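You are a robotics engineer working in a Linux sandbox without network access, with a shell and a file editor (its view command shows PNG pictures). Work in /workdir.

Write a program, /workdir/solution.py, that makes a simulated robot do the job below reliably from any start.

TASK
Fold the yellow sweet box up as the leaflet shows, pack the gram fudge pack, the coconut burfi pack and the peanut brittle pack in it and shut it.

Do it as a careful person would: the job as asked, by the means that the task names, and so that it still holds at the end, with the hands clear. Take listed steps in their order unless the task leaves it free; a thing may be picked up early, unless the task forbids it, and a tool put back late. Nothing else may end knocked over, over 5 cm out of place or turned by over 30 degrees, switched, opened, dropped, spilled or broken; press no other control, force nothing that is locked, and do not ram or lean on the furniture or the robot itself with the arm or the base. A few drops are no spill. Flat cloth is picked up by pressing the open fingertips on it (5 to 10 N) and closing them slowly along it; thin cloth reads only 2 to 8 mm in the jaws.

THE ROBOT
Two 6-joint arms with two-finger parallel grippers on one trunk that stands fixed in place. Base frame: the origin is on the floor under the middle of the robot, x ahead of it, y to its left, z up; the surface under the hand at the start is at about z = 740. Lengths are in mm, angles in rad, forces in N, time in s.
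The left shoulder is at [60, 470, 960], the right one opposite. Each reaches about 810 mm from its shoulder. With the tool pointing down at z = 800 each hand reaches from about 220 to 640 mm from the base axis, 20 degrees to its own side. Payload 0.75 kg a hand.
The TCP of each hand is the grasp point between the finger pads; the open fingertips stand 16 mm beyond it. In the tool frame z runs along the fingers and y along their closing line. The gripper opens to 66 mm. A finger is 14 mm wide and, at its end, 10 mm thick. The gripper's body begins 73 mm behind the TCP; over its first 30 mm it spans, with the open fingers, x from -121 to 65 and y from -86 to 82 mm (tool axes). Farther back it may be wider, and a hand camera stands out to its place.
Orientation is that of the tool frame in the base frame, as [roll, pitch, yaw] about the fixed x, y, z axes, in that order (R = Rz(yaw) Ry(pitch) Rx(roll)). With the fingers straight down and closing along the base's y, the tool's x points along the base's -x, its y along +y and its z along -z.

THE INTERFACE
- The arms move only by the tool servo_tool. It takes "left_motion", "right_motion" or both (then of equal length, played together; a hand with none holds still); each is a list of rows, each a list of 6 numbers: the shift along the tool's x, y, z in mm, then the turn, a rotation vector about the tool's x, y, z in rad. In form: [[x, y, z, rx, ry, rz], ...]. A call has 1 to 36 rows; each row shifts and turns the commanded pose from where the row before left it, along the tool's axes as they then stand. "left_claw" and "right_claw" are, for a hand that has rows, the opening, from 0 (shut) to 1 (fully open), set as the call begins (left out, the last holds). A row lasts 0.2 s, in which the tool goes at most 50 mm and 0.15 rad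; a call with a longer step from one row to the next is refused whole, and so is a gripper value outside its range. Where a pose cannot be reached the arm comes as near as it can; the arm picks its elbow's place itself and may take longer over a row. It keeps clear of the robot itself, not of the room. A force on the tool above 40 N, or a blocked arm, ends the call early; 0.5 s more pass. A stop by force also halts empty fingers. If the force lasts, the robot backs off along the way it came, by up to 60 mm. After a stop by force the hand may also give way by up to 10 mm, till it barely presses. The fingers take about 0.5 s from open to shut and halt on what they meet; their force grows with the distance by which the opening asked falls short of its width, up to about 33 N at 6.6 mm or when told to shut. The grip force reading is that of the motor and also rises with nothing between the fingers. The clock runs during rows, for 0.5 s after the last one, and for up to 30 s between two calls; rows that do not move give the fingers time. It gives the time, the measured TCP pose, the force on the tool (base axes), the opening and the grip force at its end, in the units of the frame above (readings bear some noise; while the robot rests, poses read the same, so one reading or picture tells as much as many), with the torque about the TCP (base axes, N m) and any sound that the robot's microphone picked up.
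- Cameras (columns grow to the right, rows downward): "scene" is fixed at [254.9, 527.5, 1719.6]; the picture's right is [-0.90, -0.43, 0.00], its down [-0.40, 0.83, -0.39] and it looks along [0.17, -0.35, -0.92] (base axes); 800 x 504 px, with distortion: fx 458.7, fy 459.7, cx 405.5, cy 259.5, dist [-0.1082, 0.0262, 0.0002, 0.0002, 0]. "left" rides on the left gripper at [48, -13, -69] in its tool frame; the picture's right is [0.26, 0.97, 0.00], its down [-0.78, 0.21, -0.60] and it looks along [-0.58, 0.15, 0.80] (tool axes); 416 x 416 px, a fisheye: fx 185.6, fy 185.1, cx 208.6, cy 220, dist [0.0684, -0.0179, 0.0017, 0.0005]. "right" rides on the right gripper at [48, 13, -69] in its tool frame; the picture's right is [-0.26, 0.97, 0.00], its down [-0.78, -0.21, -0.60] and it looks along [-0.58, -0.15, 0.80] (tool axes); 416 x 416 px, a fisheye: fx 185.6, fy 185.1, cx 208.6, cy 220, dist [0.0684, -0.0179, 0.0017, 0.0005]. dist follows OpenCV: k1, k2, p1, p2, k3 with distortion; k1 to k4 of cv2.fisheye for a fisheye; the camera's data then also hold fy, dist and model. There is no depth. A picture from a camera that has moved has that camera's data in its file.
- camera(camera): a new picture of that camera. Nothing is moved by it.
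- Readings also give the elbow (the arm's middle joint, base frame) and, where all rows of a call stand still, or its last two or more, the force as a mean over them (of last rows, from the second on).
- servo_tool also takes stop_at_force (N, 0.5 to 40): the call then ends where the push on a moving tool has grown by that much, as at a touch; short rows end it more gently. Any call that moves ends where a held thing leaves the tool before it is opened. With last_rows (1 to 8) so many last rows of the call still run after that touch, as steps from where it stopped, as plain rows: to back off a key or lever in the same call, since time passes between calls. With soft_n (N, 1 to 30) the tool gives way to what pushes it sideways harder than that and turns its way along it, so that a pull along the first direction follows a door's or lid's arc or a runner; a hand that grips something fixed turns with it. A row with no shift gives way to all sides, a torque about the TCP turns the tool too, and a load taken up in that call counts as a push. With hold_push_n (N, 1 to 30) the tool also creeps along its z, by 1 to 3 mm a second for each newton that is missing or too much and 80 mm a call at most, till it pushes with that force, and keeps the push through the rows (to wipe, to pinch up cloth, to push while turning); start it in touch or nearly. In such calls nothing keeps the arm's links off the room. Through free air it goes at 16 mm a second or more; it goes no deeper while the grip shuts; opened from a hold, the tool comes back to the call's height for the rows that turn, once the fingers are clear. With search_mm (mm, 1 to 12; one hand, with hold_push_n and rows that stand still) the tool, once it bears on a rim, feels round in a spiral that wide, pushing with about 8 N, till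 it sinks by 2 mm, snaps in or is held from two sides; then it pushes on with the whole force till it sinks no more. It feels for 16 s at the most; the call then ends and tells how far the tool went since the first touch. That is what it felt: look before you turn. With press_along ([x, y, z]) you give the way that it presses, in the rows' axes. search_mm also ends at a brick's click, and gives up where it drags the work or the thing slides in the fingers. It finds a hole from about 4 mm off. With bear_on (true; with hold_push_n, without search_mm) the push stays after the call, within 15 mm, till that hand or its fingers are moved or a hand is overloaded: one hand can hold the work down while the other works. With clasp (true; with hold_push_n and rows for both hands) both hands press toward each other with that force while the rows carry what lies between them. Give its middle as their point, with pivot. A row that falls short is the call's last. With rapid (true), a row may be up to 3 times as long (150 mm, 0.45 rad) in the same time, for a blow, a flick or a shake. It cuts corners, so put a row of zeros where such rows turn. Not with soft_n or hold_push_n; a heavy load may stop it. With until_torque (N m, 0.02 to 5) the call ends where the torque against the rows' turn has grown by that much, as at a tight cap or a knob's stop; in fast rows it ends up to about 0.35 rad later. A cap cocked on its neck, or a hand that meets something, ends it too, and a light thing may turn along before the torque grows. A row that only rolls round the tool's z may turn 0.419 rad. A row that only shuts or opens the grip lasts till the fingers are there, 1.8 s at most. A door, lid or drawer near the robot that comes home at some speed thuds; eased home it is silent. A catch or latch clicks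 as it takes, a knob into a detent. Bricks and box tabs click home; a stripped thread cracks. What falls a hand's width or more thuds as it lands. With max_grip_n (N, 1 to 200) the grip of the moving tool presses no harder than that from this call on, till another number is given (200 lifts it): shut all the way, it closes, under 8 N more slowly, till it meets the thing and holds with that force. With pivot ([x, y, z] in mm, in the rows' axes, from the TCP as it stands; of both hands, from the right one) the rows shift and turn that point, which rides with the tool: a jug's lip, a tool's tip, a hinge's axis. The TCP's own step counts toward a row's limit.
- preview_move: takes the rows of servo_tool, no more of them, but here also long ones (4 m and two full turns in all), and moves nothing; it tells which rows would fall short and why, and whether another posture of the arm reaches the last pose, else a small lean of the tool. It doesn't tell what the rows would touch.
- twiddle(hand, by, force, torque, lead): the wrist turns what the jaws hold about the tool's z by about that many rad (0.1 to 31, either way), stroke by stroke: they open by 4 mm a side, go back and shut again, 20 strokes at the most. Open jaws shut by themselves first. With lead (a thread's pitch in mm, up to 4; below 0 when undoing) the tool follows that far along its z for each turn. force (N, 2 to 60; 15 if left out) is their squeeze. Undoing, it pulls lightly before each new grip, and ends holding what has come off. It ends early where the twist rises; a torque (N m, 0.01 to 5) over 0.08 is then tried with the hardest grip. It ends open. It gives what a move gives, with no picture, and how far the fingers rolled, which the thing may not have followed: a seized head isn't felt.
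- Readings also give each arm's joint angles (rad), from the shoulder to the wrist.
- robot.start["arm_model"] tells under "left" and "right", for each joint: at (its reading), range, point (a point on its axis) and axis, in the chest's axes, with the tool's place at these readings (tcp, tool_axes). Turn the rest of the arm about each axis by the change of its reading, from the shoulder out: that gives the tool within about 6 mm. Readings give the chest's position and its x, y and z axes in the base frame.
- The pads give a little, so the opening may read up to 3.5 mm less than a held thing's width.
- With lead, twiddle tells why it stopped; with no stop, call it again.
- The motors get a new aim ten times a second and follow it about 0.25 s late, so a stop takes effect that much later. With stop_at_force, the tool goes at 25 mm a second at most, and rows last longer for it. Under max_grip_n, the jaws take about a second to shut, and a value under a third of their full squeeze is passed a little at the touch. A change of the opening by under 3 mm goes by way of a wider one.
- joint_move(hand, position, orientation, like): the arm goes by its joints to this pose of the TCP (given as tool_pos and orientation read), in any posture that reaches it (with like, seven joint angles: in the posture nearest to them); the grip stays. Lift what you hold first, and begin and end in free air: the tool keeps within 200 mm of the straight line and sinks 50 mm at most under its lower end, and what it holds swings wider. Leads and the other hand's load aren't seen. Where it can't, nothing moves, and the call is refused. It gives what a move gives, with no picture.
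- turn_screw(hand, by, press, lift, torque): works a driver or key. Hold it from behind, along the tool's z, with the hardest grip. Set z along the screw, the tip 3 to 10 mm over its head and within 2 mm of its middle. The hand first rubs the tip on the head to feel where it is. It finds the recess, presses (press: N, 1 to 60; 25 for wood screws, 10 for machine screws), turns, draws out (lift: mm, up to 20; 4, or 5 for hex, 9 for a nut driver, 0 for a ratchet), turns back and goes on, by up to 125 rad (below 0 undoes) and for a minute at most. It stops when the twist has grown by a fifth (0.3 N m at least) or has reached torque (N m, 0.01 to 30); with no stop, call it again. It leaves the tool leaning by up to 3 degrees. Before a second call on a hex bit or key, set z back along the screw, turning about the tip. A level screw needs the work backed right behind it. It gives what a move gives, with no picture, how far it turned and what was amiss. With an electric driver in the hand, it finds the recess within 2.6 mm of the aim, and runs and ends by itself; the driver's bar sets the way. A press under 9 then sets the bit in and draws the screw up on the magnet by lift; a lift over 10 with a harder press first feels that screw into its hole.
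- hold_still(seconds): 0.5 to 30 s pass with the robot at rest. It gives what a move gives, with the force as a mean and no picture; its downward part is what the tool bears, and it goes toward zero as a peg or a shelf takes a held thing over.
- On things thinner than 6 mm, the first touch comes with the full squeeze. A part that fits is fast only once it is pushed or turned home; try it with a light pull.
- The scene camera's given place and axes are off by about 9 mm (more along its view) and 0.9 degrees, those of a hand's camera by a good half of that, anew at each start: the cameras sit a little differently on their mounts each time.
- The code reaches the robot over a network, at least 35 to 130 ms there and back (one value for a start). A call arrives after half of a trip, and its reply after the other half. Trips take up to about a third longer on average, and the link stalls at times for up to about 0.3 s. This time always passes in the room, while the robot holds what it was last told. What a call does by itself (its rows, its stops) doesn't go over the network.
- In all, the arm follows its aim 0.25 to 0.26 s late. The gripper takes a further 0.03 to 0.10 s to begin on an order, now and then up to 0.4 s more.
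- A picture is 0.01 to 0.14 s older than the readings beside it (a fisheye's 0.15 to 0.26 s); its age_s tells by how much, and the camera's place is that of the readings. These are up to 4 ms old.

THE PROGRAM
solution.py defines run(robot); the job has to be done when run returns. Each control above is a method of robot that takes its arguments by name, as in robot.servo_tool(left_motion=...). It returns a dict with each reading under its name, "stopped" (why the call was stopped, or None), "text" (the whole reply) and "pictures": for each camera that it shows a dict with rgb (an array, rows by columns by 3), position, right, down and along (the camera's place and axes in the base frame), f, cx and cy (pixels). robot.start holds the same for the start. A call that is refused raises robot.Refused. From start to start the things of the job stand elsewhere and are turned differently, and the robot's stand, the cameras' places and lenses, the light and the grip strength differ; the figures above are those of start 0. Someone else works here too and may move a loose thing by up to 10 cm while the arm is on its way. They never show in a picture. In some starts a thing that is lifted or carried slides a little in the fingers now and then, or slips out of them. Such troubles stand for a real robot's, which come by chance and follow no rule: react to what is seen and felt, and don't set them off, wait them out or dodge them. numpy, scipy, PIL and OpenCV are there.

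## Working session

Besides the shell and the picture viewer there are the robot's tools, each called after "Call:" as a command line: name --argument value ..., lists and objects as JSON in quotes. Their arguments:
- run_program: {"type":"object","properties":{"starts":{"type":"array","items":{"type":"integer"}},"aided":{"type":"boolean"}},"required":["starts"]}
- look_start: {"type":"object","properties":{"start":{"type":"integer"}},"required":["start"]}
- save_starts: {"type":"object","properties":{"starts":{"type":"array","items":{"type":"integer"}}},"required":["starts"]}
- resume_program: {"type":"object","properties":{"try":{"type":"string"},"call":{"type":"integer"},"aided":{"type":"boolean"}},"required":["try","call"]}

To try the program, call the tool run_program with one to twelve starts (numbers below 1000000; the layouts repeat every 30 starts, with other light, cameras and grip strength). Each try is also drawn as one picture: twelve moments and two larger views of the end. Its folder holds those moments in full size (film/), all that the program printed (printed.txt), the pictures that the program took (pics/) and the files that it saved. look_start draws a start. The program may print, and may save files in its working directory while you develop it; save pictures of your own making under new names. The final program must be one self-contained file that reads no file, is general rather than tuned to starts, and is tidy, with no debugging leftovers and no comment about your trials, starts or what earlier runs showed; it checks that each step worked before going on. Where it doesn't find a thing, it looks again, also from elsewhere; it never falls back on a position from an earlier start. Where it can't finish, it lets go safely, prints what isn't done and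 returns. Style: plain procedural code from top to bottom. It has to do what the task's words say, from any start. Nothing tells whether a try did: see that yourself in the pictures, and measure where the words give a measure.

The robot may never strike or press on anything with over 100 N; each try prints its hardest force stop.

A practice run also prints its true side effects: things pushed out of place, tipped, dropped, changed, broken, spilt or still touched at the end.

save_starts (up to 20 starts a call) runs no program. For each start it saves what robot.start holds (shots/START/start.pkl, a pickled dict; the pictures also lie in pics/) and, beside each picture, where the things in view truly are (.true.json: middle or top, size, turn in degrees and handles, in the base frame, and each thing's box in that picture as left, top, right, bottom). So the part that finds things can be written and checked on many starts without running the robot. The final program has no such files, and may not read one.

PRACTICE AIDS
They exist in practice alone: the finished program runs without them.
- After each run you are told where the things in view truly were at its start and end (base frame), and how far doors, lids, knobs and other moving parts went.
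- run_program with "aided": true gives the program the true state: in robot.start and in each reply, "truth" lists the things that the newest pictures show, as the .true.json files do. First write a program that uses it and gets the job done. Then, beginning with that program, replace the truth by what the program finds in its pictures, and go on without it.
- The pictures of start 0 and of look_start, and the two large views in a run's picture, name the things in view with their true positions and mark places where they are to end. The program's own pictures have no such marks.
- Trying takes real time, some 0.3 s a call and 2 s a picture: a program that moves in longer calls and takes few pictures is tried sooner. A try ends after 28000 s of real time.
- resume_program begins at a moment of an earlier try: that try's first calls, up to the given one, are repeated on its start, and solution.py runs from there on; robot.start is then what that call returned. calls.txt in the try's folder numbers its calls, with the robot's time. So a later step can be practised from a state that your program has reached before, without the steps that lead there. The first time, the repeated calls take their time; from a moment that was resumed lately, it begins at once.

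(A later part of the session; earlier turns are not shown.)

```bash
cd /workdir; ls; ls tries | tail -15 2>/dev/null; wc -l src/*.py; cat b; cat sl; cat tr
```

```text
b
dev
lastlog
pics
runs
shots
sl
solution.py
src
start0
tmp
tr
  359 src/a_arm.py
  257 src/b_cam.py
  137 src/c_survey.py
   60 src/d_box.py
  314 src/e_track.py
  389 src/f_fold.py
  190 src/g_pack.py
  275 src/h_job.py
 1981 total
#!/bin/bash
cd /workdir; cat src/[a-y]_*.py dev/h.py "$@" > solution.py; python3 -c "import ast;ast.parse(open('/workdir/solution.py').read())"
#!/bin/bash
# sl RUNDIR : sequence of ops with counts, stops
grep -E "^[0-9]|STOP|END|TROUBLE|Error" /workdir/runs/$1/log.txt | awk '{ if ($1=="STOP") printf "[STOP%s] ", $2; else if ($1=="END") print $0; else printf "%s ", $4 }' | sed -E 's/slide_toward/sl/g; s/overfold_/of_/g; s/_wall//g; s/hold_box/h/g; s/fold_in/fi/g; s/lift_flap/LF/g; s/raise_flap/RF/g; s/crease_top/CT/g; s/roll_side/ROLL/g; s/seat_side/seat/g; s/nudge_/n_/g; s/carry_box/carry/g' | cut -c1-${2:-700}
#!/bin/bash
# tr RUNDIR FROM TO [WIDTH]
awk -v a=$2 -v b=$3 '$1>=a && $1<=b' /workdir/runs/$1/trace.txt | grep -v 'observe' | sed -E 's/  */ /g; s/\[ /[/g; s/ \]/]/g; s/ [a-z_>]*>([a-z_]*) / \1 /; s/\.0,/,/g; s/\.0\]/]/g' | cut -c1-${4:-170}ls: cannot access 'tries': No such file or directory
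```

```bash
cd /workdir; cat src/a_arm.py src/f_fold.py
```

```text
"""Folds the yellow sweet box, packs the three sweet packs in it and shuts it.

Lengths are in mm. Poses are 4 x 4 matrices. The box frame has its origin in the
middle of the box's floor, x to the right and y toward the lid.
"""
from itertools import product

import cv2
import numpy as np
from scipy.ndimage import map_coordinates
from scipy.optimize import least_squares
from scipy.spatial.transform import Rotation, Slerp

TABLE = 740.0
HANDS = ("left", "right")
SIDE = {"left": -1.0, "right": 1.0}
UP = np.array([0.0, 0.0, 1.0])

UPPER_ARM, ELBOW_OFFSET, FOREARM, HAND_LENGTH = 300.0, 59.55, 300.0, 199.7
JOINT_LOW = np.array([-3.0, -1.8, 0.3, -3.0, 0.15, -3.0])
JOINT_HIGH = np.array([3.0, 1.18, 3.05, 3.0, 2.15, 3.0])
JOINT_STIFFNESS = np.array([43.0, 265.0, 227.0, 10.4, 37.0, 10.4])
JOINT_LAG = np.radians([0.15, 1.1, 0.27, 0.15, 0.22, 0.15])
TIP, PAD, OPENING = 16.0, 10.0, 66.0

world = {}


class Trouble(Exception):
    """A step did not work and cannot be put right."""


# ---------------------------------------------------------------- geometry

def unit(v):
    v = np.asarray(v, float)
    return v / np.linalg.norm(v)


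def sind(degrees):
    return np.sin(np.radians(degrees))


def cosd(degrees):
    return np.cos(np.radians(degrees))


def wrap(degrees):
    return (degrees + 180.0) % 360.0 - 180.0


def rot_y(a):
    c, s = np.cos(a), np.sin(a)
    return np.array([[c, 0, s], [0, 1, 0], [-s, 0, c]])


def rot_z(a):
    c, s = np.cos(a), np.sin(a)
    return np.array([[c, -s, 0], [s, c, 0], [0, 0, 1]])


def rotation(vector):
    return cv2.Rodrigues(np.asarray(vector, float))[0]


def rotation_vector(matrix):
    return Rotation.from_matrix(matrix).as_rotvec()


def pose(position=(0, 0, 0), axes=np.eye(3)):
    result = np.eye(4)
    result[:3, :3], result[:3, 3] = axes, position
    return result


def inverse(p):
    return pose(-p[:3, :3].T @ p[:3, 3], p[:3, :3].T)


def apply(p, points):
    return np.asarray(points, float) @ p[:3, :3].T + p[:3, 3]


def turn_about(point, axis, degrees):
    axes = rotation(unit(axis) * np.radians(degrees))
    return pose(point - axes @ np.asarray(point, float), axes)


def flat_pose(x, y, yaw, z=TABLE):
    return pose((x, y, z), rot_z(np.radians(yaw)))


def yaw_of(p):
    return np.degrees(np.arctan2(p[1, 0], p[0, 0]))


def tool_axes(along, closing):
    z = unit(along)
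    y = unit(closing - z * (np.asarray(closing, float) @ z))
    return np.column_stack([np.cross(y, z), y, z])


def leaning(heading, tilt):
    """The direction that points down, tilted toward a heading."""
    return np.array([cosd(heading) * sind(tilt), sind(heading) * sind(tilt), -cosd(tilt)])


def tool_at(point, axes, spot=(0, 0, TIP)):
    """The tool pose that puts a spot of the tool on a point."""
    return pose(np.asarray(point, float) - axes @ np.asarray(spot, float), axes)


def raised(p, height):
    return pose(UP * height) @ p


# ---------------------------------------------------------------- the arms

def arm_points(hand, q):
    """The tool pose, the elbow and the wrist for these joint angles."""
    axes = rot_z(SIDE[hand] * q[0]) @ rot_y(q[1])
    elbow = world["shoulder"][hand] + axes @ [ELBOW_OFFSET, 0, UPPER_ARM]
    axes = axes @ rot_y(q[2])
    wrist = elbow + axes[:, 2] * FOREARM
    axes = axes @ rot_z(SIDE[hand] * q[3]) @ rot_y(q[4]) @ rot_z(SIDE[hand] * q[5])
    return pose(wrist + axes[:, 2] * HAND_LENGTH, axes), elbow, wrist


def forward(hand, q):
    return arm_points(hand, q)[0]


def joints_for(hand, p):
    """The joint angles for a tool pose; beyond reach, those of the stretched arm."""
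    wrist = p[:3, 3] - p[:3, 2] * HAND_LENGTH - world["shoulder"][hand]
    upper, skew = np.hypot(ELBOW_OFFSET, UPPER_ARM), np.arctan2(ELBOW_OFFSET, UPPER_ARM)
    bend = np.arccos(np.clip((wrist @ wrist - upper ** 2 - FOREARM ** 2) / (2 * upper * FOREARM), -1, 1))
    heading = np.arctan2(wrist[1], wrist[0])
    lift = (np.arctan2(np.hypot(wrist[0], wrist[1]), wrist[2]) - skew
            - np.arctan2(FOREARM * np.sin(bend), upper + FOREARM * np.cos(bend)))
    m = (rot_z(heading) @ rot_y(lift + bend + skew)).T @ p[:3, :3]
    s = SIDE[hand]
    return np.array([s * heading, lift, bend + skew, s * np.arctan2(m[1, 2], m[0, 2]),
                     np.arccos(np.clip(m[2, 2], -1, 1)), s * np.arctan2(m[2, 1], -m[2, 0])])


def room_in_joints(hand, poses):
    """How far (rad) the joints stay from their ends through these poses; below 0 they are out of reach."""
    q = np.array([joints_for(hand, p) for p in poses]) - world["offset"][hand]
    if np.any(np.abs(np.diff(q, axis=0)) > np.pi):
        return -1.0
    return min((q - JOINT_LOW).min(), (JOINT_HIGH - q).min())


def jacobian(hand, q):
    """The tool's shift (m) and turn per joint angle."""
    here = forward(hand, q)
    columns = []
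    for step in 1e-5 * np.eye(6):
        there = forward(hand, q + step)
        spin = there[:3, :3] @ here[:3, :3].T
        columns.append(np.r_[(there[:3, 3] - here[:3, 3]) / 1000, spin[2, 1], spin[0, 2], spin[1, 0]] / 1e-5)
    return np.array(columns).T


def read_pose(hand):
    reply = world["reply"]
    return pose(reply[hand + "_tool_pos"], Rotation.from_euler("xyz", reply[hand + "_orientation"]).as_matrix())


def read_joints(hand):
    coarse = np.delete(world["reply"][hand + "_joint angles"], 2)
    fine = joints_for(hand, read_pose(hand))
    return fine if np.abs(fine - coarse).max() < 0.02 else coarse


def true_joints(hand):
    return read_joints(hand) + world["offset"][hand]


def true_pose(hand):
    return forward(hand, true_joints(hand))


def aimed_pose(hand):
    return forward(hand, world["aim"][hand])


def gap(hand):
    return world["reply"][hand + "_finger_gap"]


def friction_and_sag(hand, q):
    """How far each joint lags behind its command, and how far the weight pulls it."""
    tool, elbow, wrist = arm_points(hand, q)
    out = rot_z(SIDE[hand] * q[0])[:, 0]
    levers = (np.array([elbow, wrist, tool[:3, 3]]) - world["shoulder"][hand]) @ out
    load = levers @ [0.0092, 0.0092, 0.004]
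    return JOINT_LAG, np.radians([0, 0.2 * load - 0.95, 0.1, 0, 0, 0])


def start_arms(robot):
    start = robot.start
    world.update(robot=robot, reply=start, clicks=0, pinned={})
    world["shoulder"] = {h: np.array(start["arm_model"][h]["point"][1]) + [0, 0, 960] for h in HANDS}
    for key in ("offset", "lead", "trim"):
        world[key] = {h: np.zeros(6) for h in HANDS}
    world["push"] = {h: np.zeros(3) for h in HANDS}
    world["spot"] = {h: np.zeros(3) for h in HANDS}
    world["aim"] = {h: read_joints(h) for h in HANDS}
    world["command"] = {h: read_pose(h) for h in HANDS}


def between(a, b, count):
    turns = Slerp([0, 1], Rotation.from_matrix([a[:3, :3], b[:3, :3]]))
    return [pose(a[:3, 3] + (b[:3, 3] - a[:3, 3]) * t, turns(t).as_matrix())
            for t in np.arange(1, count + 1) / count]


def steps_between(a, b, step, turn):
    angle = np.linalg.norm(rotation_vector(a[:3, :3].T @ b[:3, :3]))
    return max(1, int(np.ceil(max(np.linalg.norm(b[:3, 3] - a[:3, 3]) / step, angle / turn) - 1e-6)))


def joint_path(hand, poses, step=25.0, turn=0.1):
    """Joint angles along straight lines through the poses."""
    way = [aimed_pose(hand)]
    for goal in poses:
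        way += between(way[-1], goal, steps_between(way[-1], goal, step, turn))
    if len(way) > 1 and room_in_joints(hand, way[1:]) < 0:
        raise Trouble(f"the {hand} arm cannot reach where it is needed")
    return [joints_for(hand, p) for p in way[1:]]


def spring_for(hand, q, force):
    """How far the joints give way when the hand presses with this force at its spot of contact."""
    lever = forward(hand, q)[:3, :3] @ world["spot"][hand] / 1000
    return jacobian(hand, q).T @ np.r_[force, np.cross(lever, force)] / JOINT_STIFFNESS


def command_for(hand, q):
    """The pose to command so that the soft joints come to q and press with the hand's push."""
    lag, sag = friction_and_sag(hand, q)
    world["lead"][hand] = np.clip(world["lead"][hand] + 12 * (q - world["aim"][hand]), -lag, lag)
    world["aim"][hand] = q
    spring = spring_for(hand, q, world["push"][hand])
    return forward(hand, q - world["offset"][hand] + world["lead"][hand] + world["trim"][hand] + spring - sag)


def play(paths, grips=None, parts=1, carrying=False, **options):
    """Plays joint paths, one entry a row. Returns False if they were cut short."""
    count = max(len(path) for path in paths.values())
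    rows = {hand: [] for hand in paths}
    for i in range(count):
        goals = {h: command_for(h, path[min(i, len(path) - 1)]) for h, path in paths.items()}
        pieces = max(parts, *(steps_between(world["command"][h], goals[h], 48.0, 0.145) for h in paths))
        for hand in paths:
            for p in between(world["command"][hand], goals[hand], pieces):
                step = inverse(world["command"][hand]) @ p
                rows[hand].append(np.r_[step[:3, 3], rotation_vector(step[:3, :3])].tolist())
                world["command"][hand] = p
    for first in range(0, max(len(r) for r in rows.values()), 36):
        call = {hand + "_motion": rows[hand][first:first + 36] for hand in paths}
        for hand, width in (grips or {}).items():
            call[hand + "_claw"] = float(np.clip(width / OPENING, 0, 1))
        note(world["robot"].servo_tool(**call, **options))
        if world["reply"]["stopped"] or any("out of reach" in key for key in world["reply"]):
            return recover(paths, grips, carrying)
    return True


def note(reply):
    world["reply"] = reply
    world["clicks"] += str(reply.get("heard", "")).count("click")


def recover(paths, grips, carrying):
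    """A stop leaves both hands slack. A hand that was not at fault presses again, and after a harmless stop all goes on."""
    why = str(world["reply"]["stopped"])
    world["command"] = {hand: read_pose(hand) for hand in HANDS}
    idle = [hand for hand in HANDS if hand not in paths]
    overloaded = [hand for hand in idle if hand + " hand" in why and np.linalg.norm(world["push"][hand]) > 8]
    for hand in overloaded:
        world["push"][hand] = 0.8 * world["push"][hand]
    if overloaded or ("left the tool" in why and not carrying):
        return play({hand: rest_of(hand, paths.get(hand, [world["aim"][hand]])) for hand in HANDS}, grips, 3, carrying)
    for hand in HANDS:
        if hand in paths or not world["push"][hand].any():
            world["aim"][hand] = true_joints(hand)
            world["lead"][hand], world["trim"][hand], world["push"][hand] = np.zeros(6), np.zeros(6), np.zeros(3)
    for hand in idle:
        if world["push"][hand].any():
            play({hand: [world["aim"][hand]]}, parts=6)
    return False


def realign():
    """A stop between two calls goes unreported. It shows in that the free left hand misses its aim, or the right is slack."""
    if np.linalg.norm((true_pose("left") - aimed_pose("left"))[:3, 3]) > 9:
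        world["command"]["left"] = true_pose("left") @ inverse(aimed_pose("left")) @ world["command"]["left"]
    if world["push"]["right"][2] < -8 and world["reply"]["right_ft_force"][2] < 5:
        world["command"]["right"] = read_pose("right")
        play({"right": [world["aim"]["right"]]}, parts=6)


def rest_of(hand, path):
    return path[np.linalg.norm(np.array(path) - true_joints(hand), axis=1).argmin():]


def move(hand, *poses, grip=None, step=25.0, turn=0.1, wait=0, **options):
    """Moves a hand along straight lines; the grip (mm) is set as the move begins."""
    path = joint_path(hand, poses, step, turn) or [world["aim"][hand]]
    return play({hand: path + [path[-1]] * wait}, None if grip is None else {hand: grip}, **options)


def pause(seconds):
    note(world["robot"].hold_still(seconds=seconds))


def set_grip(hand, width, wait=2, **options):
    return move(hand, grip=width, wait=wait, **options)


def press(hand, force, spot=None):
    """Leans the hand on what it touches with this force (N, base axes) at a spot of the tool."""
    q, before = world["aim"][hand], world["push"][hand]
    if spot is not None:
        world["spot"][hand] = np.asarray(spot, float)
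    change = np.asarray(force, float) - before
    world["lead"][hand] = np.clip(world["lead"][hand] + 6 * spring_for(hand, q, change), -JOINT_LAG, JOINT_LAG)
    world["push"][hand] = np.asarray(force, float)
    return play({hand: [q]}, parts=int(np.linalg.norm(change) / 4) + 2)


def settle(hand, tolerance=1.2, tries=3):
    """Trims the command until the hand, in free air, stands where it is aimed."""
    for _ in range(tries):
        q = world["aim"][hand]
        miss = q - true_joints(hand)
        effect = jacobian(hand, q) * miss
        if np.linalg.norm(effect[:3].sum(1)) * 1000 < tolerance and np.linalg.norm(effect[3:].sum(1)) < 0.008:
            return
        matters = np.maximum(np.linalg.norm(effect[:3], axis=0) * 1000, np.abs(miss) * 120) > 0.4 * tolerance
        lead = np.where(matters, np.sign(miss) * friction_and_sag(hand, q)[0], world["lead"][hand])
        onward = matters & (lead * world["lead"][hand] > 0)
        trim = world["trim"][hand] + np.where(onward, miss, np.where(matters, 0.5 * miss, 0))
        world["trim"][hand], world["lead"][hand] = np.clip(trim, -0.1, 0.1), lead
        move(hand)


def swing(hand, goal, grip=None, carrying=False):
    """Moves a hand along a path that is straight in the joints."""
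    if room_in_joints(hand, [goal]) < 0:
        raise Trouble(f"the {hand} arm cannot reach where it is needed")
    q, target = world["aim"][hand], joints_for(hand, goal)
    count = int(max(np.abs(target - q).max() / 0.11, np.linalg.norm(goal[:3, 3] - aimed_pose(hand)[:3, 3]) / 32)) + 1
    world["trim"][hand] = np.zeros(6)
    path = [q + (target - q) * (i + 1) / count for i in range(count)]
    return play({hand: path}, None if grip is None else {hand: grip}, carrying=carrying)


# ---------------------------------------------------------------- basic moves

PRESSING_EDGE = {"left": (0, -PAD, TIP), "right": (7, 0, TIP)}


def set_down(hand, p, grip, force, spot=(0, 0, TIP)):
    """Brings the fingertips down on a flat surface and leans on it."""
    swing(hand, raised(p @ pose((0, 0, -50)), 15), grip=grip)
    move(hand, raised(p, 6))
    settle(hand)
    move(hand, p, step=3)
    press(hand, -force * UP, spot)


def let_up(hand, distance):
    """Stops pressing and withdraws: the left hand straight up, the right along its fingers."""
    press(hand, (0, 0, 0))
    lifted = raised(aimed_pose(hand), 15)
    move(hand, lifted, raised(lifted, distance) if hand == "left" else lifted @ pose((0, 0, -distance)))


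def pressing_pose(hand, point):
    """How a hand presses on a point. The right slants as far as its reach needs.

    The nearer its shoulder, the stiffer the left arm: the higher it aims, and the more its fingers trail, lest they wedge."""
    distance = distance_from(hand, point)
    if hand == "left":
        axes = tool_axes(leaning(180, np.interp(distance, (320, 500), (28, 0))), (-1, 0, 0))
< truncated lines 390-414 >
...al] * 4, np.clip(way_left(hand, goal), -12, 12)) for hand in hands})
        for hand in hands:
            world["push"][hand] = -force * UP
        play({hand: way(hand, [goal] * 3) for hand in hands})
    world["box"] = min(boxes, key=lambda box: np.linalg.norm(way_left("left", box)))
    for hand in hands:
        let_up(hand, 120 if hand == "left" else 20)


def finger_on(name, along, bulk):
    """The pose of the shut fingers as a function of where their leading edge is, out from a crease and above it.

    The hand's bulky side points along the box's direction bulk."""
    frame = crease(name, along, **FLAT)
    axes = tool_axes(-UP, np.cross(UP, frame[:3, :3].T @ world["box"][:3, :3] @ bulk))
    leading = -axes[0] * (7, PAD, 0) + (0, 0, TIP)

    def finger(x, z, tilt=0.0):
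        return frame @ tool_at((x, 0, z - CARD / 2), rot_y(np.radians(tilt)) @ axes, leading)

    return finger


def lift_edge(name, along, length, bulk, top, push=4.0):
    """Lifts a flat panel: the shut fingers push against its edge, which clings to them as they rise."""
    frame, finger = crease(name, along, **FLAT), finger_on(name, along, bulk)
    set_down("left", finger(length + 6, 0.3), 0, 2)
    press("left", -2 * UP - push * frame[:3, 0])
    move("left", finger(length - 2, -0.7), step=2)
    world["push"]["left"] = -push * frame[:3, 0]
    move("left", *[finger((length - 2) * cosd(a), (length - 2) * sind(a)) for a in range(2, top + 1, 2)])
    return finger


def crease_up(name, along, length, bulk, top, push=4.0):
    """Lifts a flat panel far enough that it stays clear of the table."""
    finger = lift_edge(name, along, length, bulk, top, push)
    world["push"]["left"] = np.zeros(3)
    pause(3)
    move("left", finger(length + 15, length * sind(top)), step=10)
    move("left", raised(aimed_pose("left"), 90))


def wing_grasp(wall, lid, wing):
    frame = folded(crease("left wing", 174, back=wall, lid=lid), wing)
    return frame @ tool_at((32, 0, 0), tool_axes((-cosd(20), sind(20), 0), UP), (0, 0, 7))


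def lift_wing():
    crease_up("left wing", 205, 64.4, (0, 1, 0), 52)
    observe(wing=36)


def lead_back_wall(stages):
    """Takes the left wing in the jaws and leads back wall, lid and wing through stages: their angles and a wait."""
    start = (angle("back"), angle("lid"), max(angle("wing"), 52 - 1.3 * angle("back")))
    aside = apply(world["box"], (-185, 20, 160))
    swing("left", pose(aside, wing_grasp(*start)[:3, :3]), grip=46)
    move("left", wing_grasp(*start) @ pose((0, 0, -75)), wing_grasp(*start) @ pose((0, 0, -50)))
    settle("left")
    move("left", wing_grasp(*start), step=8)
    set_grip("left", 0)
    for *goal, wait in stages if gap("left") > 0.9 else ():
        count = int(np.abs(np.subtract(goal, start)).max() / 4) + 2
        move("left", *[wing_grasp(*turns) for turns in np.linspace(start, goal, count)[1:]])
        if wait:
            pause(wait)
        start = goal
    set_grip("left", 46)
    clear = aimed_pose("left") @ pose((0, 0, -75))
    move("left", clear, pose(aside, clear[:3, :3]))


def overfold_back_wall():
    """Folds the back wall well over and holds it there, so that it springs back to upright."""
    rising = [stage for stage in ((45, 0, 40, 0), (90, -10, 15, 0)) if stage[0] > angle("back") + 20]
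    lead_back_wall(rising + [(140, -28, -28, 0), (155, -38, -38, 3), (161, -41, -41, 3), (167, -44, -42, 8),
                             (120, -15, -20, 0), (90, 8, 5, 0)])
    observe(back=89, lid=0, wing=-8, left_back_ear=-36, right_back_ear=-36)


def nudge_back_wall():
    lead_back_wall([(98, 0, angle("wing"), 2)])
    observe(back=88)


def behind_front_wall(a):
    """The pose in which the shut fingers hold the front wall at this angle from outside."""
    finger = finger_on("front", 60, (-1, 0, 0))
    if a < 90:
        return finger(72 * cosd(a), max(3, 72 * sind(a) - 16))
    radius = np.interp(a, (90, 150), (56, 48))
    return finger(radius * cosd(a) + CARD / 2, radius * sind(a) + CARD, np.interp(a, (90, 150), (0, 12)))


def lift_front_wall():
    crease_up("front", 86, 72.2, (-1, 0, 0), 50, 3.0)
    observe(front=15)


def overfold_front_wall(peak=149):
    """Pushes the raised front wall well over and holds it there, so that it springs back to upright."""
    now = angle("front")
    start = pose(-15 * world["box"][:3, 1]) @ behind_front_wall(now)
    swing("left", raised(start, 70), grip=0)
    move("left", start)
    move("left", *map(behind_front_wall, np.linspace(now, peak, 20)), step=10)
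    press("left", -14 * UP, (0, 0, TIP))
    pause(10)
    press("left", (0, 0, 0))
    move("left", *map(behind_front_wall, np.linspace(peak, 65, 9)), raised(behind_front_wall(65), 80))
    observe(front=90, left_front_ear=-20, right_front_ear=-20)


def fold_in(part, peak=152):
    """Pushes an ear or a wing well over and holds it there.

    The push is low down, where it hardly tips the wall or the lid that bears it. The hand's place along the
    crease, its tilt and its heading go from a first to a last value."""
    name = named(part)
    first, last, reach = {"front ear": ((-77, 44, -5), (-81, 42, 12), 44), "back ear": ((86, 55, 3), (96, 48, 38), 48),
                          "wing": ((196, 60, 0), (196, 62, 28), 48)}.get(part, ((200, 45, 90), (200, 45, 90), 48))

    def behind(a, away, radius=reach):
        along, tilt, heading = (np.interp(a, (45, 140), pair) for pair in zip(first, last))
        heading = 90 - facing() * (90 - max(heading, least))
        axes = tool_axes(leaning(heading, tilt), leaning(heading + 90, 90))
        return tool_at(apply(folded(crease(name, along), a), (radius, 0, -away)), world["box"][:3, :3] @ axes)

    now = min(angle(part), 80)
    for least in range(first[2], first[2] + 30, 4):
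        start = behind(now, 26, 72)
        if room_in_joints("left", [start, start @ pose((0, 0, -70))]) > 0.05:
            break
    if part != name:
        swing("left", pose(apply(world["box"], (-220 * facing(), -40, 150)), start[:3, :3]), grip=0)
        move("left", start @ pose((0, 0, -70)))
    else:
        swing("left", start @ pose((0, 0, -70)), grip=0)
    move("left", start, behind(now, 24), step=12)
    move("left", *[behind(a, np.interp(a, (60, 120), (11, 7))) for a in np.linspace(now, peak, 20)], step=10)
    pause(10)
    way_back = [behind(a, 8, reach - 2) for a in (130, 110, 90, 70)]
    move("left", *way_back, way_back[-1] @ pose((0, 0, -110)))
    observe(**{name: 90})


def flap_point(outer, top, total, along_inner):
    """A point on the outside of the inner wall, in the frame of the side's crease."""
    def ray(a):
        return np.array([cosd(a), 0, sind(a)])
    return 72.5 * ray(outer) + 5.8 * ray(outer + top) + along_inner * ray(total) + CARD / 2 * ray(total - 90)


def flap_angles():
    outer, top, inner = map(angle, ("outer", "top", "inner"))
    return outer, top, outer + top + inner


def lift_flap():
    crease_up(named("top"), -10, 76.2, (-facing(), 0, 0), 56)
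    observe(outer=2, inner=30)


def raise_flap():
    """The slanting fingers reach under the lifted inner wall, close to its crease, and lead the outer wall up."""
    frame, axes = crease(named("outer"), -40), tool_axes(leaning(180, 26), leaning(270, 90))

    def under(outer):
        total = outer + np.interp(outer, (0, 35), (68, 45))
        return frame @ tool_at(flap_point(outer, 0, total, 18), axes, (-7, 0, TIP))

    now = max(0, angle("outer") - 8)
    start = pose(78 * frame[:3, 0]) @ under(now)
    swing("left", raised(start, 90), grip=0)
    move("left", raised(start, 8))
    settle("left")
    move("left", start, step=9)
    for first in (now + 5, now + 18):
        if move("left", *map(under, np.linspace(first, 85, 17)), step=9):
            break
    pause(8)
    way_back = [under(a) for a in (75, 65, 55, 45, 35)]
    move("left", *way_back, way_back[-1] @ pose((0, 0, -80)))
    observe(outer=47, inner=40)


def nudge_front_wall():
    start = pose(-15 * world["box"][:3, 1]) @ behind_front_wall(min(angle("front"), 85))
    swing("left", raised(start, 70), grip=0)
    move("left", start)
    settle("left")
    move("left", behind_front_wall(96), step=4)
    move("left", start, raised(start, 90))
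    observe(front=90)


def side_tool(tilt):
    """The frame of the side's crease, and in it the axes of a hand that leans outward by tilt."""
    along, lean = (-32, 19) if facing() > 0 else (-12, 0)
    closing = np.array([cosd(tilt), 0, -sind(tilt)])
    axes = tool_axes(np.cross((0, 1, 0), closing) * cosd(lean) - (0, sind(lean), 0), closing)
    return crease(named("outer"), along), axes


def crease_wall_top():
    """The shut fingers push the side upright just above its upper creases and press the strip between them flat.

    Where the inner wall already hangs over, they lead the side up by its ridge."""
    tip = (7 * (facing() > 0), -PAD, TIP)

    def finger(point, tilt):
        frame, axes = side_tool(tilt)
        return frame @ tool_at(point, axes, tip)

    inward = -side_tool(0)[0][:3, 0]
    outer, _, total = flap_angles()
    if total - outer < 88:
        way = [finger(flap_point(*state, 10), tilt)
               for *state, tilt in np.linspace((*flap_angles(), 38), (91, 8, 145, 12), 12)]
        swing("left", pose(-60 * inward + 70 * UP) @ way[0], grip=0)
        move("left", pose(-10 * inward) @ way[0])
        settle("left")
        move("left", *way, step=6)
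    else:
        way = [finger(flap_point(a, 36, a + 90, 10), 90 - a) for a in np.linspace(outer, 90, 5)]
        swing("left", way[0] @ pose((0, 0, -80)), grip=0)
        move("left", way[0] @ pose((0, 0, -10)))
        settle("left")
        for p in way:
            move("left", p, step=4, turn=0.05)
            press("left", 3 * p[:3, 2], tip)
    across = 0.0
    for top, total, tilt, down in ((25, 170, 6, 4), (45, 180, 0, 8), (70, 180, 0, 11), (80, 180, 0, 13)):
        across += 0.2 * (2 - (true_pose("left") - aimed_pose("left"))[:3, 3] @ inward)
        press("left", np.clip(across, -1, 2) * inward - down * UP, tip)
        move("left", finger(flap_point(91, top, total, 10), tilt), step=3, turn=0.05)
    pause(4)
    press("left", (0, 0, 0))
    move("left", raised(aimed_pose("left"), 70))
    observe(outer=51, top=44, inner=max(32, flap_angles()[2] - outer - 40))


def roll_side():
    """One finger pushes the outer wall upright, the other the inner wall over, and the jaws shut on both."""
    def fork(point, tilt, width=OPENING):
        frame, axes = side_tool(tilt)
        return frame @ tool_at(point, axes, (0, width / 2, TIP))

    def on_outer(a, off=0.0):
        return np.array([58 * cosd(a) + off * sind(a), 0, 58 * sind(a) - off * cosd(a)])

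    inward = -side_tool(0)[0][:3, 0]
    outer, top, total = flap_angles()
    tilt = next((t for t in range(46, 70, 2) if np.dot(
        on_outer(outer, 7) + OPENING * np.array([-cosd(t), 0, sind(t)]) - flap_point(outer, top, total, 0),
        (sind(total), 0, -cosd(total))) > 0), 70)
    start = fork(on_outer(outer, 7), tilt)
    swing("left", raised(start @ pose((0, 0, -70)), 40), grip=OPENING)
    move("left", start @ pose((0, 0, -60)))
    settle("left")
    move("left", start, *[fork(on_outer(a, 1), t) for a, t in np.linspace((outer, tilt), (91, 46), 10)], step=8)
    press("left", inward, (0, 0, TIP))
    for top, total, along_inner, tilt in ((55, 190, 24, 38), (62, 202, 27, 31), (69, 214, 30, 24), (76, 226, 33, 17),
                                          (83, 238, 38, 10), (90, 246, 48, 3)):
        touch = flap_point(90, top, total, along_inner)
        width = (CARD / 2 - touch[0]) / cosd(tilt)
        move("left", fork(touch + width * np.array([cosd(tilt), 0, -sind(tilt)]), tilt, width), grip=width, step=6)
    world["push"]["left"] = np.zeros(3)
    clicks = world["clicks"]
    for height in (26, 19):
        move("left", fork((CARD / 2, 0, height), 0, 20), grip=20, step=3, max_grip_n=200)
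        move("left", fork((CARD / 2, 0, height + 1), 0, 7), grip=0, step=3, wait=5, max_grip_n=28)
        if gap("left") < 11:
            break
    set_grip("left", 0, wait=5, max_grip_n=10)
    for force, deeper in ((10, 1), (15, 3), (19, 5), (21, 8), (21, 12)) if gap("left") < 11 else ():
        if press("left", -force * UP) and world["clicks"] == clicks:
            move("left", fork((CARD / 2, 0, height - deeper), -1, 7), step=2)
        if world["clicks"] > clicks or not world["push"]["left"].any():
            break
    press("left", (0, 0, 0))
    set_grip("left", 36, max_grip_n=200)
    move("left", aimed_pose("left") @ pose((0, 0, -100)))
    observe(outer=90, top=82, inner=98)


def seat_side(force):
    """Presses on the side wall's top, so that its tabs sit deep in their slots."""
    frame, axes = side_tool(-5)
    set_down("left", frame @ tool_at((-7, 0, 73.5), axes, (7 * (facing() > 0), 0, TIP)), 0, force)
    let_up("left", 70)
    observe(top=90, inner=90)


def carry_box(goal, turn):
    """Takes the box by its front wall to a new place; it turns the way that is nearest to turn (degrees)."""
    here, lift = world["box"], 20
    turn += wrap(yaw_of(goal) - yaw_of(here) - turn)
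    (x0, x1), (y0, y1) = np.array([here[:2, 3], goal[:2, 3]]).T
    boxes = [flat_pose(np.interp(t, (0, 0.3, 0.7, 1), (x0, max(x1, 365), max(x1, 365), x1)),
                       np.interp(t, (0, 0.1, 0.5, 1), (y0, y0 + lift, y0 + lift, y1)),
                       yaw_of(here) + t * turn, TABLE + lift) for t in np.linspace(0, 1, 31)]
    wall = inverse(here) @ folded(crease("front"), angle("front"))
    grasps = [wall @ tool_at((45, 0, 0), tool_axes((-1, 0, 0), (0, 0, s))) for s in (1, -1)]
    grasp = max(grasps, key=lambda g: room_in_joints("left", [box @ g for box in boxes]))
    swing("left", raised(here @ grasp, 110), grip=40)
    move("left", raised(here @ grasp, 45))
    settle("left")
    move("left", here @ grasp, step=10)
    set_grip("left", 0)
    if gap("left") > 0.9:
        if move("left", *[box @ grasp for box in boxes], goal @ grasp, step=12, carrying=True):
            settle("left")
        there = true_pose("left") @ inverse(grasp)
        world["box"] = flat_pose(*there[:2, 3], yaw_of(there))
    set_grip("left", 40)
    move("left", raised(aimed_pose("left"), 110))
    observe()


def corner_hold(box):
    """The pose in which the right hand's open fingers lie across the front corner, one on each wall."""
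    s = np.sign(box[0, 1])
    heading = 90 + 52 * s
    middle = (68 * s, -31 - 72.2 * cosd(angle("front")), 73)
    return box @ tool_at(middle, tool_axes(leaning(heading, 72), leaning(heading + 90, 90)), (7, 0, TIP - 12))


def hold_corner():
    """Leans the right hand on the corner; where that makes it slide and tip the box, it goes back by as much."""
    goal = corner_hold(world["box"])
    set_down("right", goal, OPENING, 14, (7, 0, TIP - 12))
    slip = (true_pose("right") - goal)[:3, 3] * (1, 1, 0)
    move("right", pose(-slip) @ goal, step=2)
```

```bash
cd /workdir; sed -n 1,75p src/f_fold.py; cat src/h_job.py
```

```text
# ---------------------------------------------------------------- basic moves

PRESSING_EDGE = {"left": (0, -PAD, TIP), "right": (7, 0, TIP)}


def set_down(hand, p, grip, force, spot=(0, 0, TIP)):
    """Brings the fingertips down on a flat surface and leans on it."""
    swing(hand, raised(p @ pose((0, 0, -50)), 15), grip=grip)
    move(hand, raised(p, 6))
    settle(hand)
    move(hand, p, step=3)
    press(hand, -force * UP, spot)


def let_up(hand, distance):
    """Stops pressing and withdraws: the left hand straight up, the right along its fingers."""
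    press(hand, (0, 0, 0))
    lifted = raised(aimed_pose(hand), 15)
    move(hand, lifted, raised(lifted, distance) if hand == "left" else lifted @ pose((0, 0, -distance)))


def pressing_pose(hand, point):
    """How a hand presses on a point. The right slants as far as its reach needs.

    The nearer its shoulder, the stiffer the left arm: the higher it aims, and the more its fingers trail, lest they wedge."""
    distance = distance_from(hand, point)
    if hand == "left":
        axes = tool_axes(leaning(180, np.interp(distance, (320, 500), (28, 0))), (-1, 0, 0))
        return tool_at(point + 0.025 * (370 - distance) * UP, axes, PRESSING_EDGE[hand])
    heading = heading_from(hand, point) + np.interp(point[0], (290, 360), (20, 0))
    axes = tool_axes(leaning(heading, np.interp(distance, (630, 712), (28, 44))), leaning(heading + 90, 90))
    return tool_at(point, axes, PRESSING_EDGE[hand])


def pin(hand, spot, force, grip=0.0):
    """Pins a spot of the flat card to the table."""
    set_down(hand, pressing_pose(hand, apply(world["box"], (*spot, CARD))), grip, force, PRESSING_EDGE[hand])
    world["pinned"][hand] = np.r_[spot, apply(true_pose(hand), PRESSING_EDGE[hand])[2] - TABLE]


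def slide(hands, goal, force=8.0):
    """Slides the card under the pinning fingertips toward the goal."""
    def way(hand, boxes, lag=0):
        return [joints_for(hand, pressing_pose(hand, apply(box, world["pinned"][hand]) + lag)) for box in boxes]

    def way_left(hand, box):
        return (apply(box, world["pinned"][hand]) - apply(true_pose(hand), world["spot"][hand])) * (1, 1, 0)

    boxes = between(world["box"], goal, steps_between(world["box"], goal, 8.0, 0.03))
    for hand in hands:
        press(hand, force * (0.2 * way_left(hand, goal) / max(np.linalg.norm(way_left(hand, goal)), 40) - UP))
    if play({hand: way(hand, boxes) for hand in hands}):
        play({hand: way(hand, [goal] * 4, np.clip(way_left(hand, goal), -12, 12)) for hand in hands})
        for hand in hands:
            world["push"][hand] = -force * UP
        play({hand: way(hand, [goal] * 3) for hand in hands})
    world["box"] = min(boxes, key=lambda box: np.linalg.norm(way_left("left", box)))
    for hand in hands:
        let_up(hand, 120 if hand == "left" else 20)


def finger_on(name, along, bulk):
    """The pose of the shut fingers as a function of where their leading edge is, out from a crease and above it.

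    The hand's bulky side points along the box's direction bulk."""
    frame = crease(name, along, **FLAT)
    axes = tool_axes(-UP, np.cross(UP, frame[:3, :3].T @ world["box"][:3, :3] @ bulk))
    leading = -axes[0] * (7, PAD, 0) + (0, 0, TIP)

    def finger(x, z, tilt=0.0):
        return frame @ tool_at((x, 0, z - CARD / 2), rot_y(np.radians(tilt)) @ axes, leading)

    return finger


# ---------------------------------------------------------------- where to work

FLAP_SPOT = (225, 0)
RIGHT_SPOTS = ((220, 40), (215, -30), (140, 45), (125, 105), (125, -95))
HOME = flat_pose(400, 340, -65)


def footprint(box, **folds):
    """Points on the outline of the parts of the box that are low enough to touch the tray."""
    points = placed(panel_poses(box, [folds.get(name, world["fold"][name]) for name in CREASES]), *RIM)
    return points[points[:, 2] < TABLE + 25]


def tray_gap(points):
    """How far these points stay from the tray, which reaches a little beyond the packs as they first lay."""
    return min((np.abs(apply(inverse(pack), points)[:, :2]) - (70, 45)).max(1).min() for pack in world["tray"])


def room_round(box, **folds):
    """How far the box stays from tray, basket and leaflet, under whose edge the flat card may slip a little."""
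    points = footprint(box, **folds)
    return min(tray_gap(points), leaflet_gap(points) + 10, world["basket"] - points[:, 1].max())


def plan_places():
    """The places for raising the back wall, the front wall and the first side, clear of the tray and in reach."""
    def trouble(box, **folds):
        stretch = distance_from("right", apply(box, (*FLAP_SPOT, 0)))
        crowding = apply(box, (-330, 0, 0))[1] - world["basket"]
        return 3 * max(0, 8 - room_round(box, **folds)) + 2 * max(0, stretch - 700) + 0.5 * max(0, crowding)

    def far_cost(box):
        return trouble(box, back=90) + 0.4 * abs(yaw_of(box) + 87) + 0.05 * abs(box[1, 3] - 310)

    def near_cost(box):
        detour = np.linalg.norm(box[:2, 3] - (max(328, world["edge"] + 40), far[1, 3]))
        return trouble(box) + sum(trouble(b, back=90) for b in between(box, far, 3)) + 0.05 * detour

    ys = range(245, 400, 5)
    far = min((flat_pose(min(max(353 - yaw, world["edge"] + 158), 458), y, yaw)
               for y in ys for yaw in range(-87, -112, -4)), key=far_cost)
    near = min((flat_pose(x, y, -87) for x in (312, 320, 328, 338) for y in ys), key=near_cost)
    return near, far, flat_pose(min(460, 670 + 2 * yaw_of(far)), far[1, 3], yaw_of(far))


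def turned_place():
    """A place for the box turned round, with its finished side in reach of the right hand."""
    def cost(box):
        return (3 * max(0, 14 - tray_gap(footprint(box))) + 500 * max(0, 0.06 - room_in_joints("right", [corner_hold(box)]))
                + max(0, world["edge"] + 55 - box[0, 3]) + 0.1 * np.linalg.norm(box[:2, 3] - (360, 210)))

    return min((flat_pose(x, y, 65) for x in range(330, 371, 5) for y in range(200, 281, 5)), key=cost)


def free_spots():
    """Spots on the table, clear of tray and box, that both hands reach; the best come first."""
    def cost(spot):
        to_box = np.linalg.norm(footprint(world["box"])[:, :2] - spot, axis=1).min()
        return (3 * max(0, 65 - tray_gap([(*spot, TABLE)])) + max(0, 115 - to_box)
                + 0.3 * max(distance_from("left", spot) + 120, distance_from("right", spot)))

    xs = range(int(max(320, world["edge"] + 60)), 500, 20)
    return sorted(((x, y) for x in xs for y in range(-20, 200, 20)), key=cost)[:10]


def is_at(goal, tolerance=(12, 12, 5)):
    return np.all(np.abs([*(world["box"] - goal)[:2, 3], wrap(yaw_of(world["box"]) - yaw_of(goal))]) < tolerance)


def slide_toward(goal):
    """Slides the box toward a place with both hands, as far as the right one reaches.

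    Where that is not far, the left hand alone first shifts the box. The left fingers creep over the card as they
    drag it, so on the narrow side flap they go only part of a long way."""
    def plan(box, margin=0):
        """How many tenths of the way both hands can go, and with which spot under the right one."""
        way = [box] + between(box, goal, 10)
        clear = [room_round(b) > least_room for b in way]

        def tenths(spot):
            points = [apply(b, (*spot, CARD)) for b in way]
            good = [free and p[0] > 303 + spare and room_in_joints("right", [pressing_pose("right", p)]) > spare / 600
                    for free, p, spare in zip(clear, points, np.linspace(margin, 0, 11))]
            return (good + [False]).index(False) - 1

        spot = max(RIGHT_SPOTS if flat else RIGHT_SPOTS[:2], key=tenths)
        return tenths(spot), spot, way

    let_go_of_box()
    here, flat = world["box"], angle("back") < 30
    least_room = min(0, room_round(goal), room_round(here)) - 6
    count, spot, way = plan(here)
    left_spot = (0, 200) if flat else (-231, np.interp(here[0, 3], (310, 380), (32, -25)))
    if not flat:
        swing("left", pressing_pose("left", apply(here, (-255, -30, 110))), grip=0)
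    if count < 7:
        shifts = [pose((x - here[0, 3], y - here[1, 3], 0)) @ here
                  for x in goal[0, 3] + np.arange(-20, 81, 20) for y in range(200, 420, 20)]
        shifted = max(shifts, key=lambda b: plan(b, 12)[0] - np.linalg.norm((b - here)[:2, 3]) / 100)
        if count < 2 or plan(shifted, 12)[0] > count + 2:
            pin("left", left_spot, 8)
            slide(["left"], shifted)
            return observe()
    if not flat:
        travel = np.linalg.norm(apply(goal, (*left_spot, 0)) - apply(here, (*left_spot, 0)))
        count = int(min(count, 35 * (58 - left_spot[1]) / travel))
    pin("right", spot, 8)
    pin("left", left_spot, 8)
    slide(HANDS, way[count])
    return observe()


def let_go_of_box():
    if world["push"]["right"].any():
        let_up("right", 30)


def hold_box():
    """Makes sure that the right hand holds the box down: by the flat right side, or later by the finished corner."""
    for _ in range(3):
        if facing() > 0:
            goal, tolerance = pressing_pose("right", apply(world["box"], (*FLAP_SPOT, CARD))), 22
        else:
            goal, tolerance = corner_hold(world["box"]), 13
        if world["push"]["right"].any() and np.linalg.norm((true_pose("right") - goal)[:3, 3]) < tolerance:
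            return
        let_go_of_box()
        if facing() > 0:
            pin("right", FLAP_SPOT, 17, OPENING)
        else:
            hold_corner()
        observe()


# ---------------------------------------------------------------- the job

def repeat(action, until, tries=3, held=True):
    """Does something until it has worked. Returns whether it has."""
    for _ in range(tries):
        if held and not until():
            hold_box()
        if until():
            return True
        action()
    return until()


def require(worked, complaint):
    if not worked:
        raise Trouble(complaint)


def move_box(goal, tolerance):
    repeat(lambda: slide_toward(goal), lambda: is_at(goal, tolerance), 12, held=False)
    require(is_at(goal, 2 * np.array(tolerance)), "the box could not be slid to where the hands reach it")


def turn_box(goal, turn):
    let_go_of_box()
    park("right")
    start = yaw_of(world["box"])
    require(repeat(lambda: carry_box(goal, turn - wrap(yaw_of(world["box"]) - start - turn / 2) - turn / 2),
                   lambda: is_at(goal, (14, 14, 8)), 4, held=False), "the box could not be turned round")


def raise_walls():
    near, far, farther = plan_places()
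    move_box(near, (12, 12, 5))
    for _ in range(4):
        if angle("back") < 15:
            repeat(lift_wing, lambda: angle("wing") > 30, 4)
            require(angle("wing") > 20, "the lid could not be lifted off the table")
        if repeat(overfold_back_wall, lambda: angle("back") > 85, 1):
            break
    require(angle("back") > 76, "the back wall does not stay up")
    for onward in (0, 0, 12, 12, 20):
        move_box(pose((min(onward, 464 - far[0, 3]), 0, 0)) @ far, (10 if angle("front") < 30 else 25, 14, 7))
        repeat(lift_front_wall, lambda: angle("front") > 7, 1)
        if angle("front") > 7 and repeat(overfold_front_wall, lambda: angle("front") > 84, 1):
            break
    require(angle("front") > 76, "the front wall does not stay up")
    move_box(farther, (14, 14, 6))


def fold_side():
    """Folds the near side: its ears in, its outer wall up, its inner wall over and down into the slots, and its wing."""
    def stands():
        return angle("outer") > 80

    for ear in ("back ear", "front ear", "back ear"):
        require(repeat(lambda: fold_in(ear), lambda: angle(ear) > 68), f"the {named(ear)} does not stay folded")
    approach = wing_grasp(angle("back"), angle("lid"), angle("wing")) @ pose((0, 0, -75))
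    if facing() > 0 and room_in_joints("left", [approach]) > 0.04:
        repeat(nudge_back_wall, lambda: angle("back") > 80, 1)
    clicks = world["clicks"]
    for _ in range(4):
        require(repeat(lift_flap, lambda: flap_point(*flap_angles(), 70.4)[2] > 21, 5), "a side could not be lifted")
        require(repeat(raise_flap, lambda: angle("outer") > 33 and flap_angles()[2] > 60), "a side could not be raised")
        if facing() > 0:
            repeat(nudge_front_wall, lambda: angle("front") > 86, 1)
        repeat(crease_wall_top, stands, 1)
        if repeat(roll_side, stands, 1):
            for force in (22, 26):
                repeat(lambda: seat_side(force), lambda: force > 22 and (world["clicks"] > clicks or not stands()), 1)
        if stands():
            break
    require(stands(), "a side wall does not stay folded")
    for name in map(named, ("outer", "top", "inner", "front ear", "back ear")):
        world["fold"][name] = 90.0
        world["locked"].add(name)
    repeat(lambda: fold_in("wing", 155), lambda: angle("wing") > 85, 2)


def fold_box():
    survey()
    world["packs"] = find_packs(PACKS)
    world["tray"] = list(world["packs"].values())
    observe()
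    raise_walls()
    fold_side()
    turn_box(turned_place(), -180)
    fold_side()
    turn_box(HOME, 180)


def pack_box():
    for name, slot in zip(PACKS, (-1, 1, 0)):
        for _ in range(8):
            if world["packs"][name] is None:
                world["packs"][name] = find_pack(observe(), name, world["box"])
            if world["packs"][name] is None:
                world["packs"].update(find_packs([name]))
            if lies_in_box(world["packs"][name]):
                break
            if not put_in(name, slot):
                bring_nearer(name, free_spots())
        require(lies_in_box(world["packs"][name]), f"the {name} pack could not be put in the box")


def shut_box():
    for _ in range(4):
        if angle("lid") < 25:
            for wing in ("left wing", "right wing"):
                repeat(lambda: fold_in(wing, 145), lambda: angle(wing) > 85, 2, held=False)
            require(repeat(bend_tuck, lambda: angle("tuck") > 30, held=False), "the tuck flap does not stay bent")
        shut_lid()
        if angle("lid") + angle("back") > 177:
            return
    raise Trouble("the lid does not stay shut")


def clear_hands():
    """Lets go of everything and parks both hands."""
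    for hand in HANDS:
        press(hand, (0, 0, 0))
        set_grip(hand, OPENING, max_grip_n=200)
        for clear in (raised(aimed_pose(hand), 90), aimed_pose(hand) @ pose((0, 0, -60))):
            if room_in_joints(hand, between(aimed_pose(hand), clear, 4)) > 0:
                move(hand, clear)
                break
        park(hand)


def run(robot):
    start_arms(robot)
    steps = [("folding the box", fold_box), ("packing it", pack_box), ("shutting it", shut_box)]
    try:
        while steps:
            steps[0][1]()
            steps.pop(0)
    except (Trouble, robot.Refused) as trouble:
        print(f"Not done: {', '.join(text for text, _ in steps)}, because {trouble}.")
    clear_hands()
```

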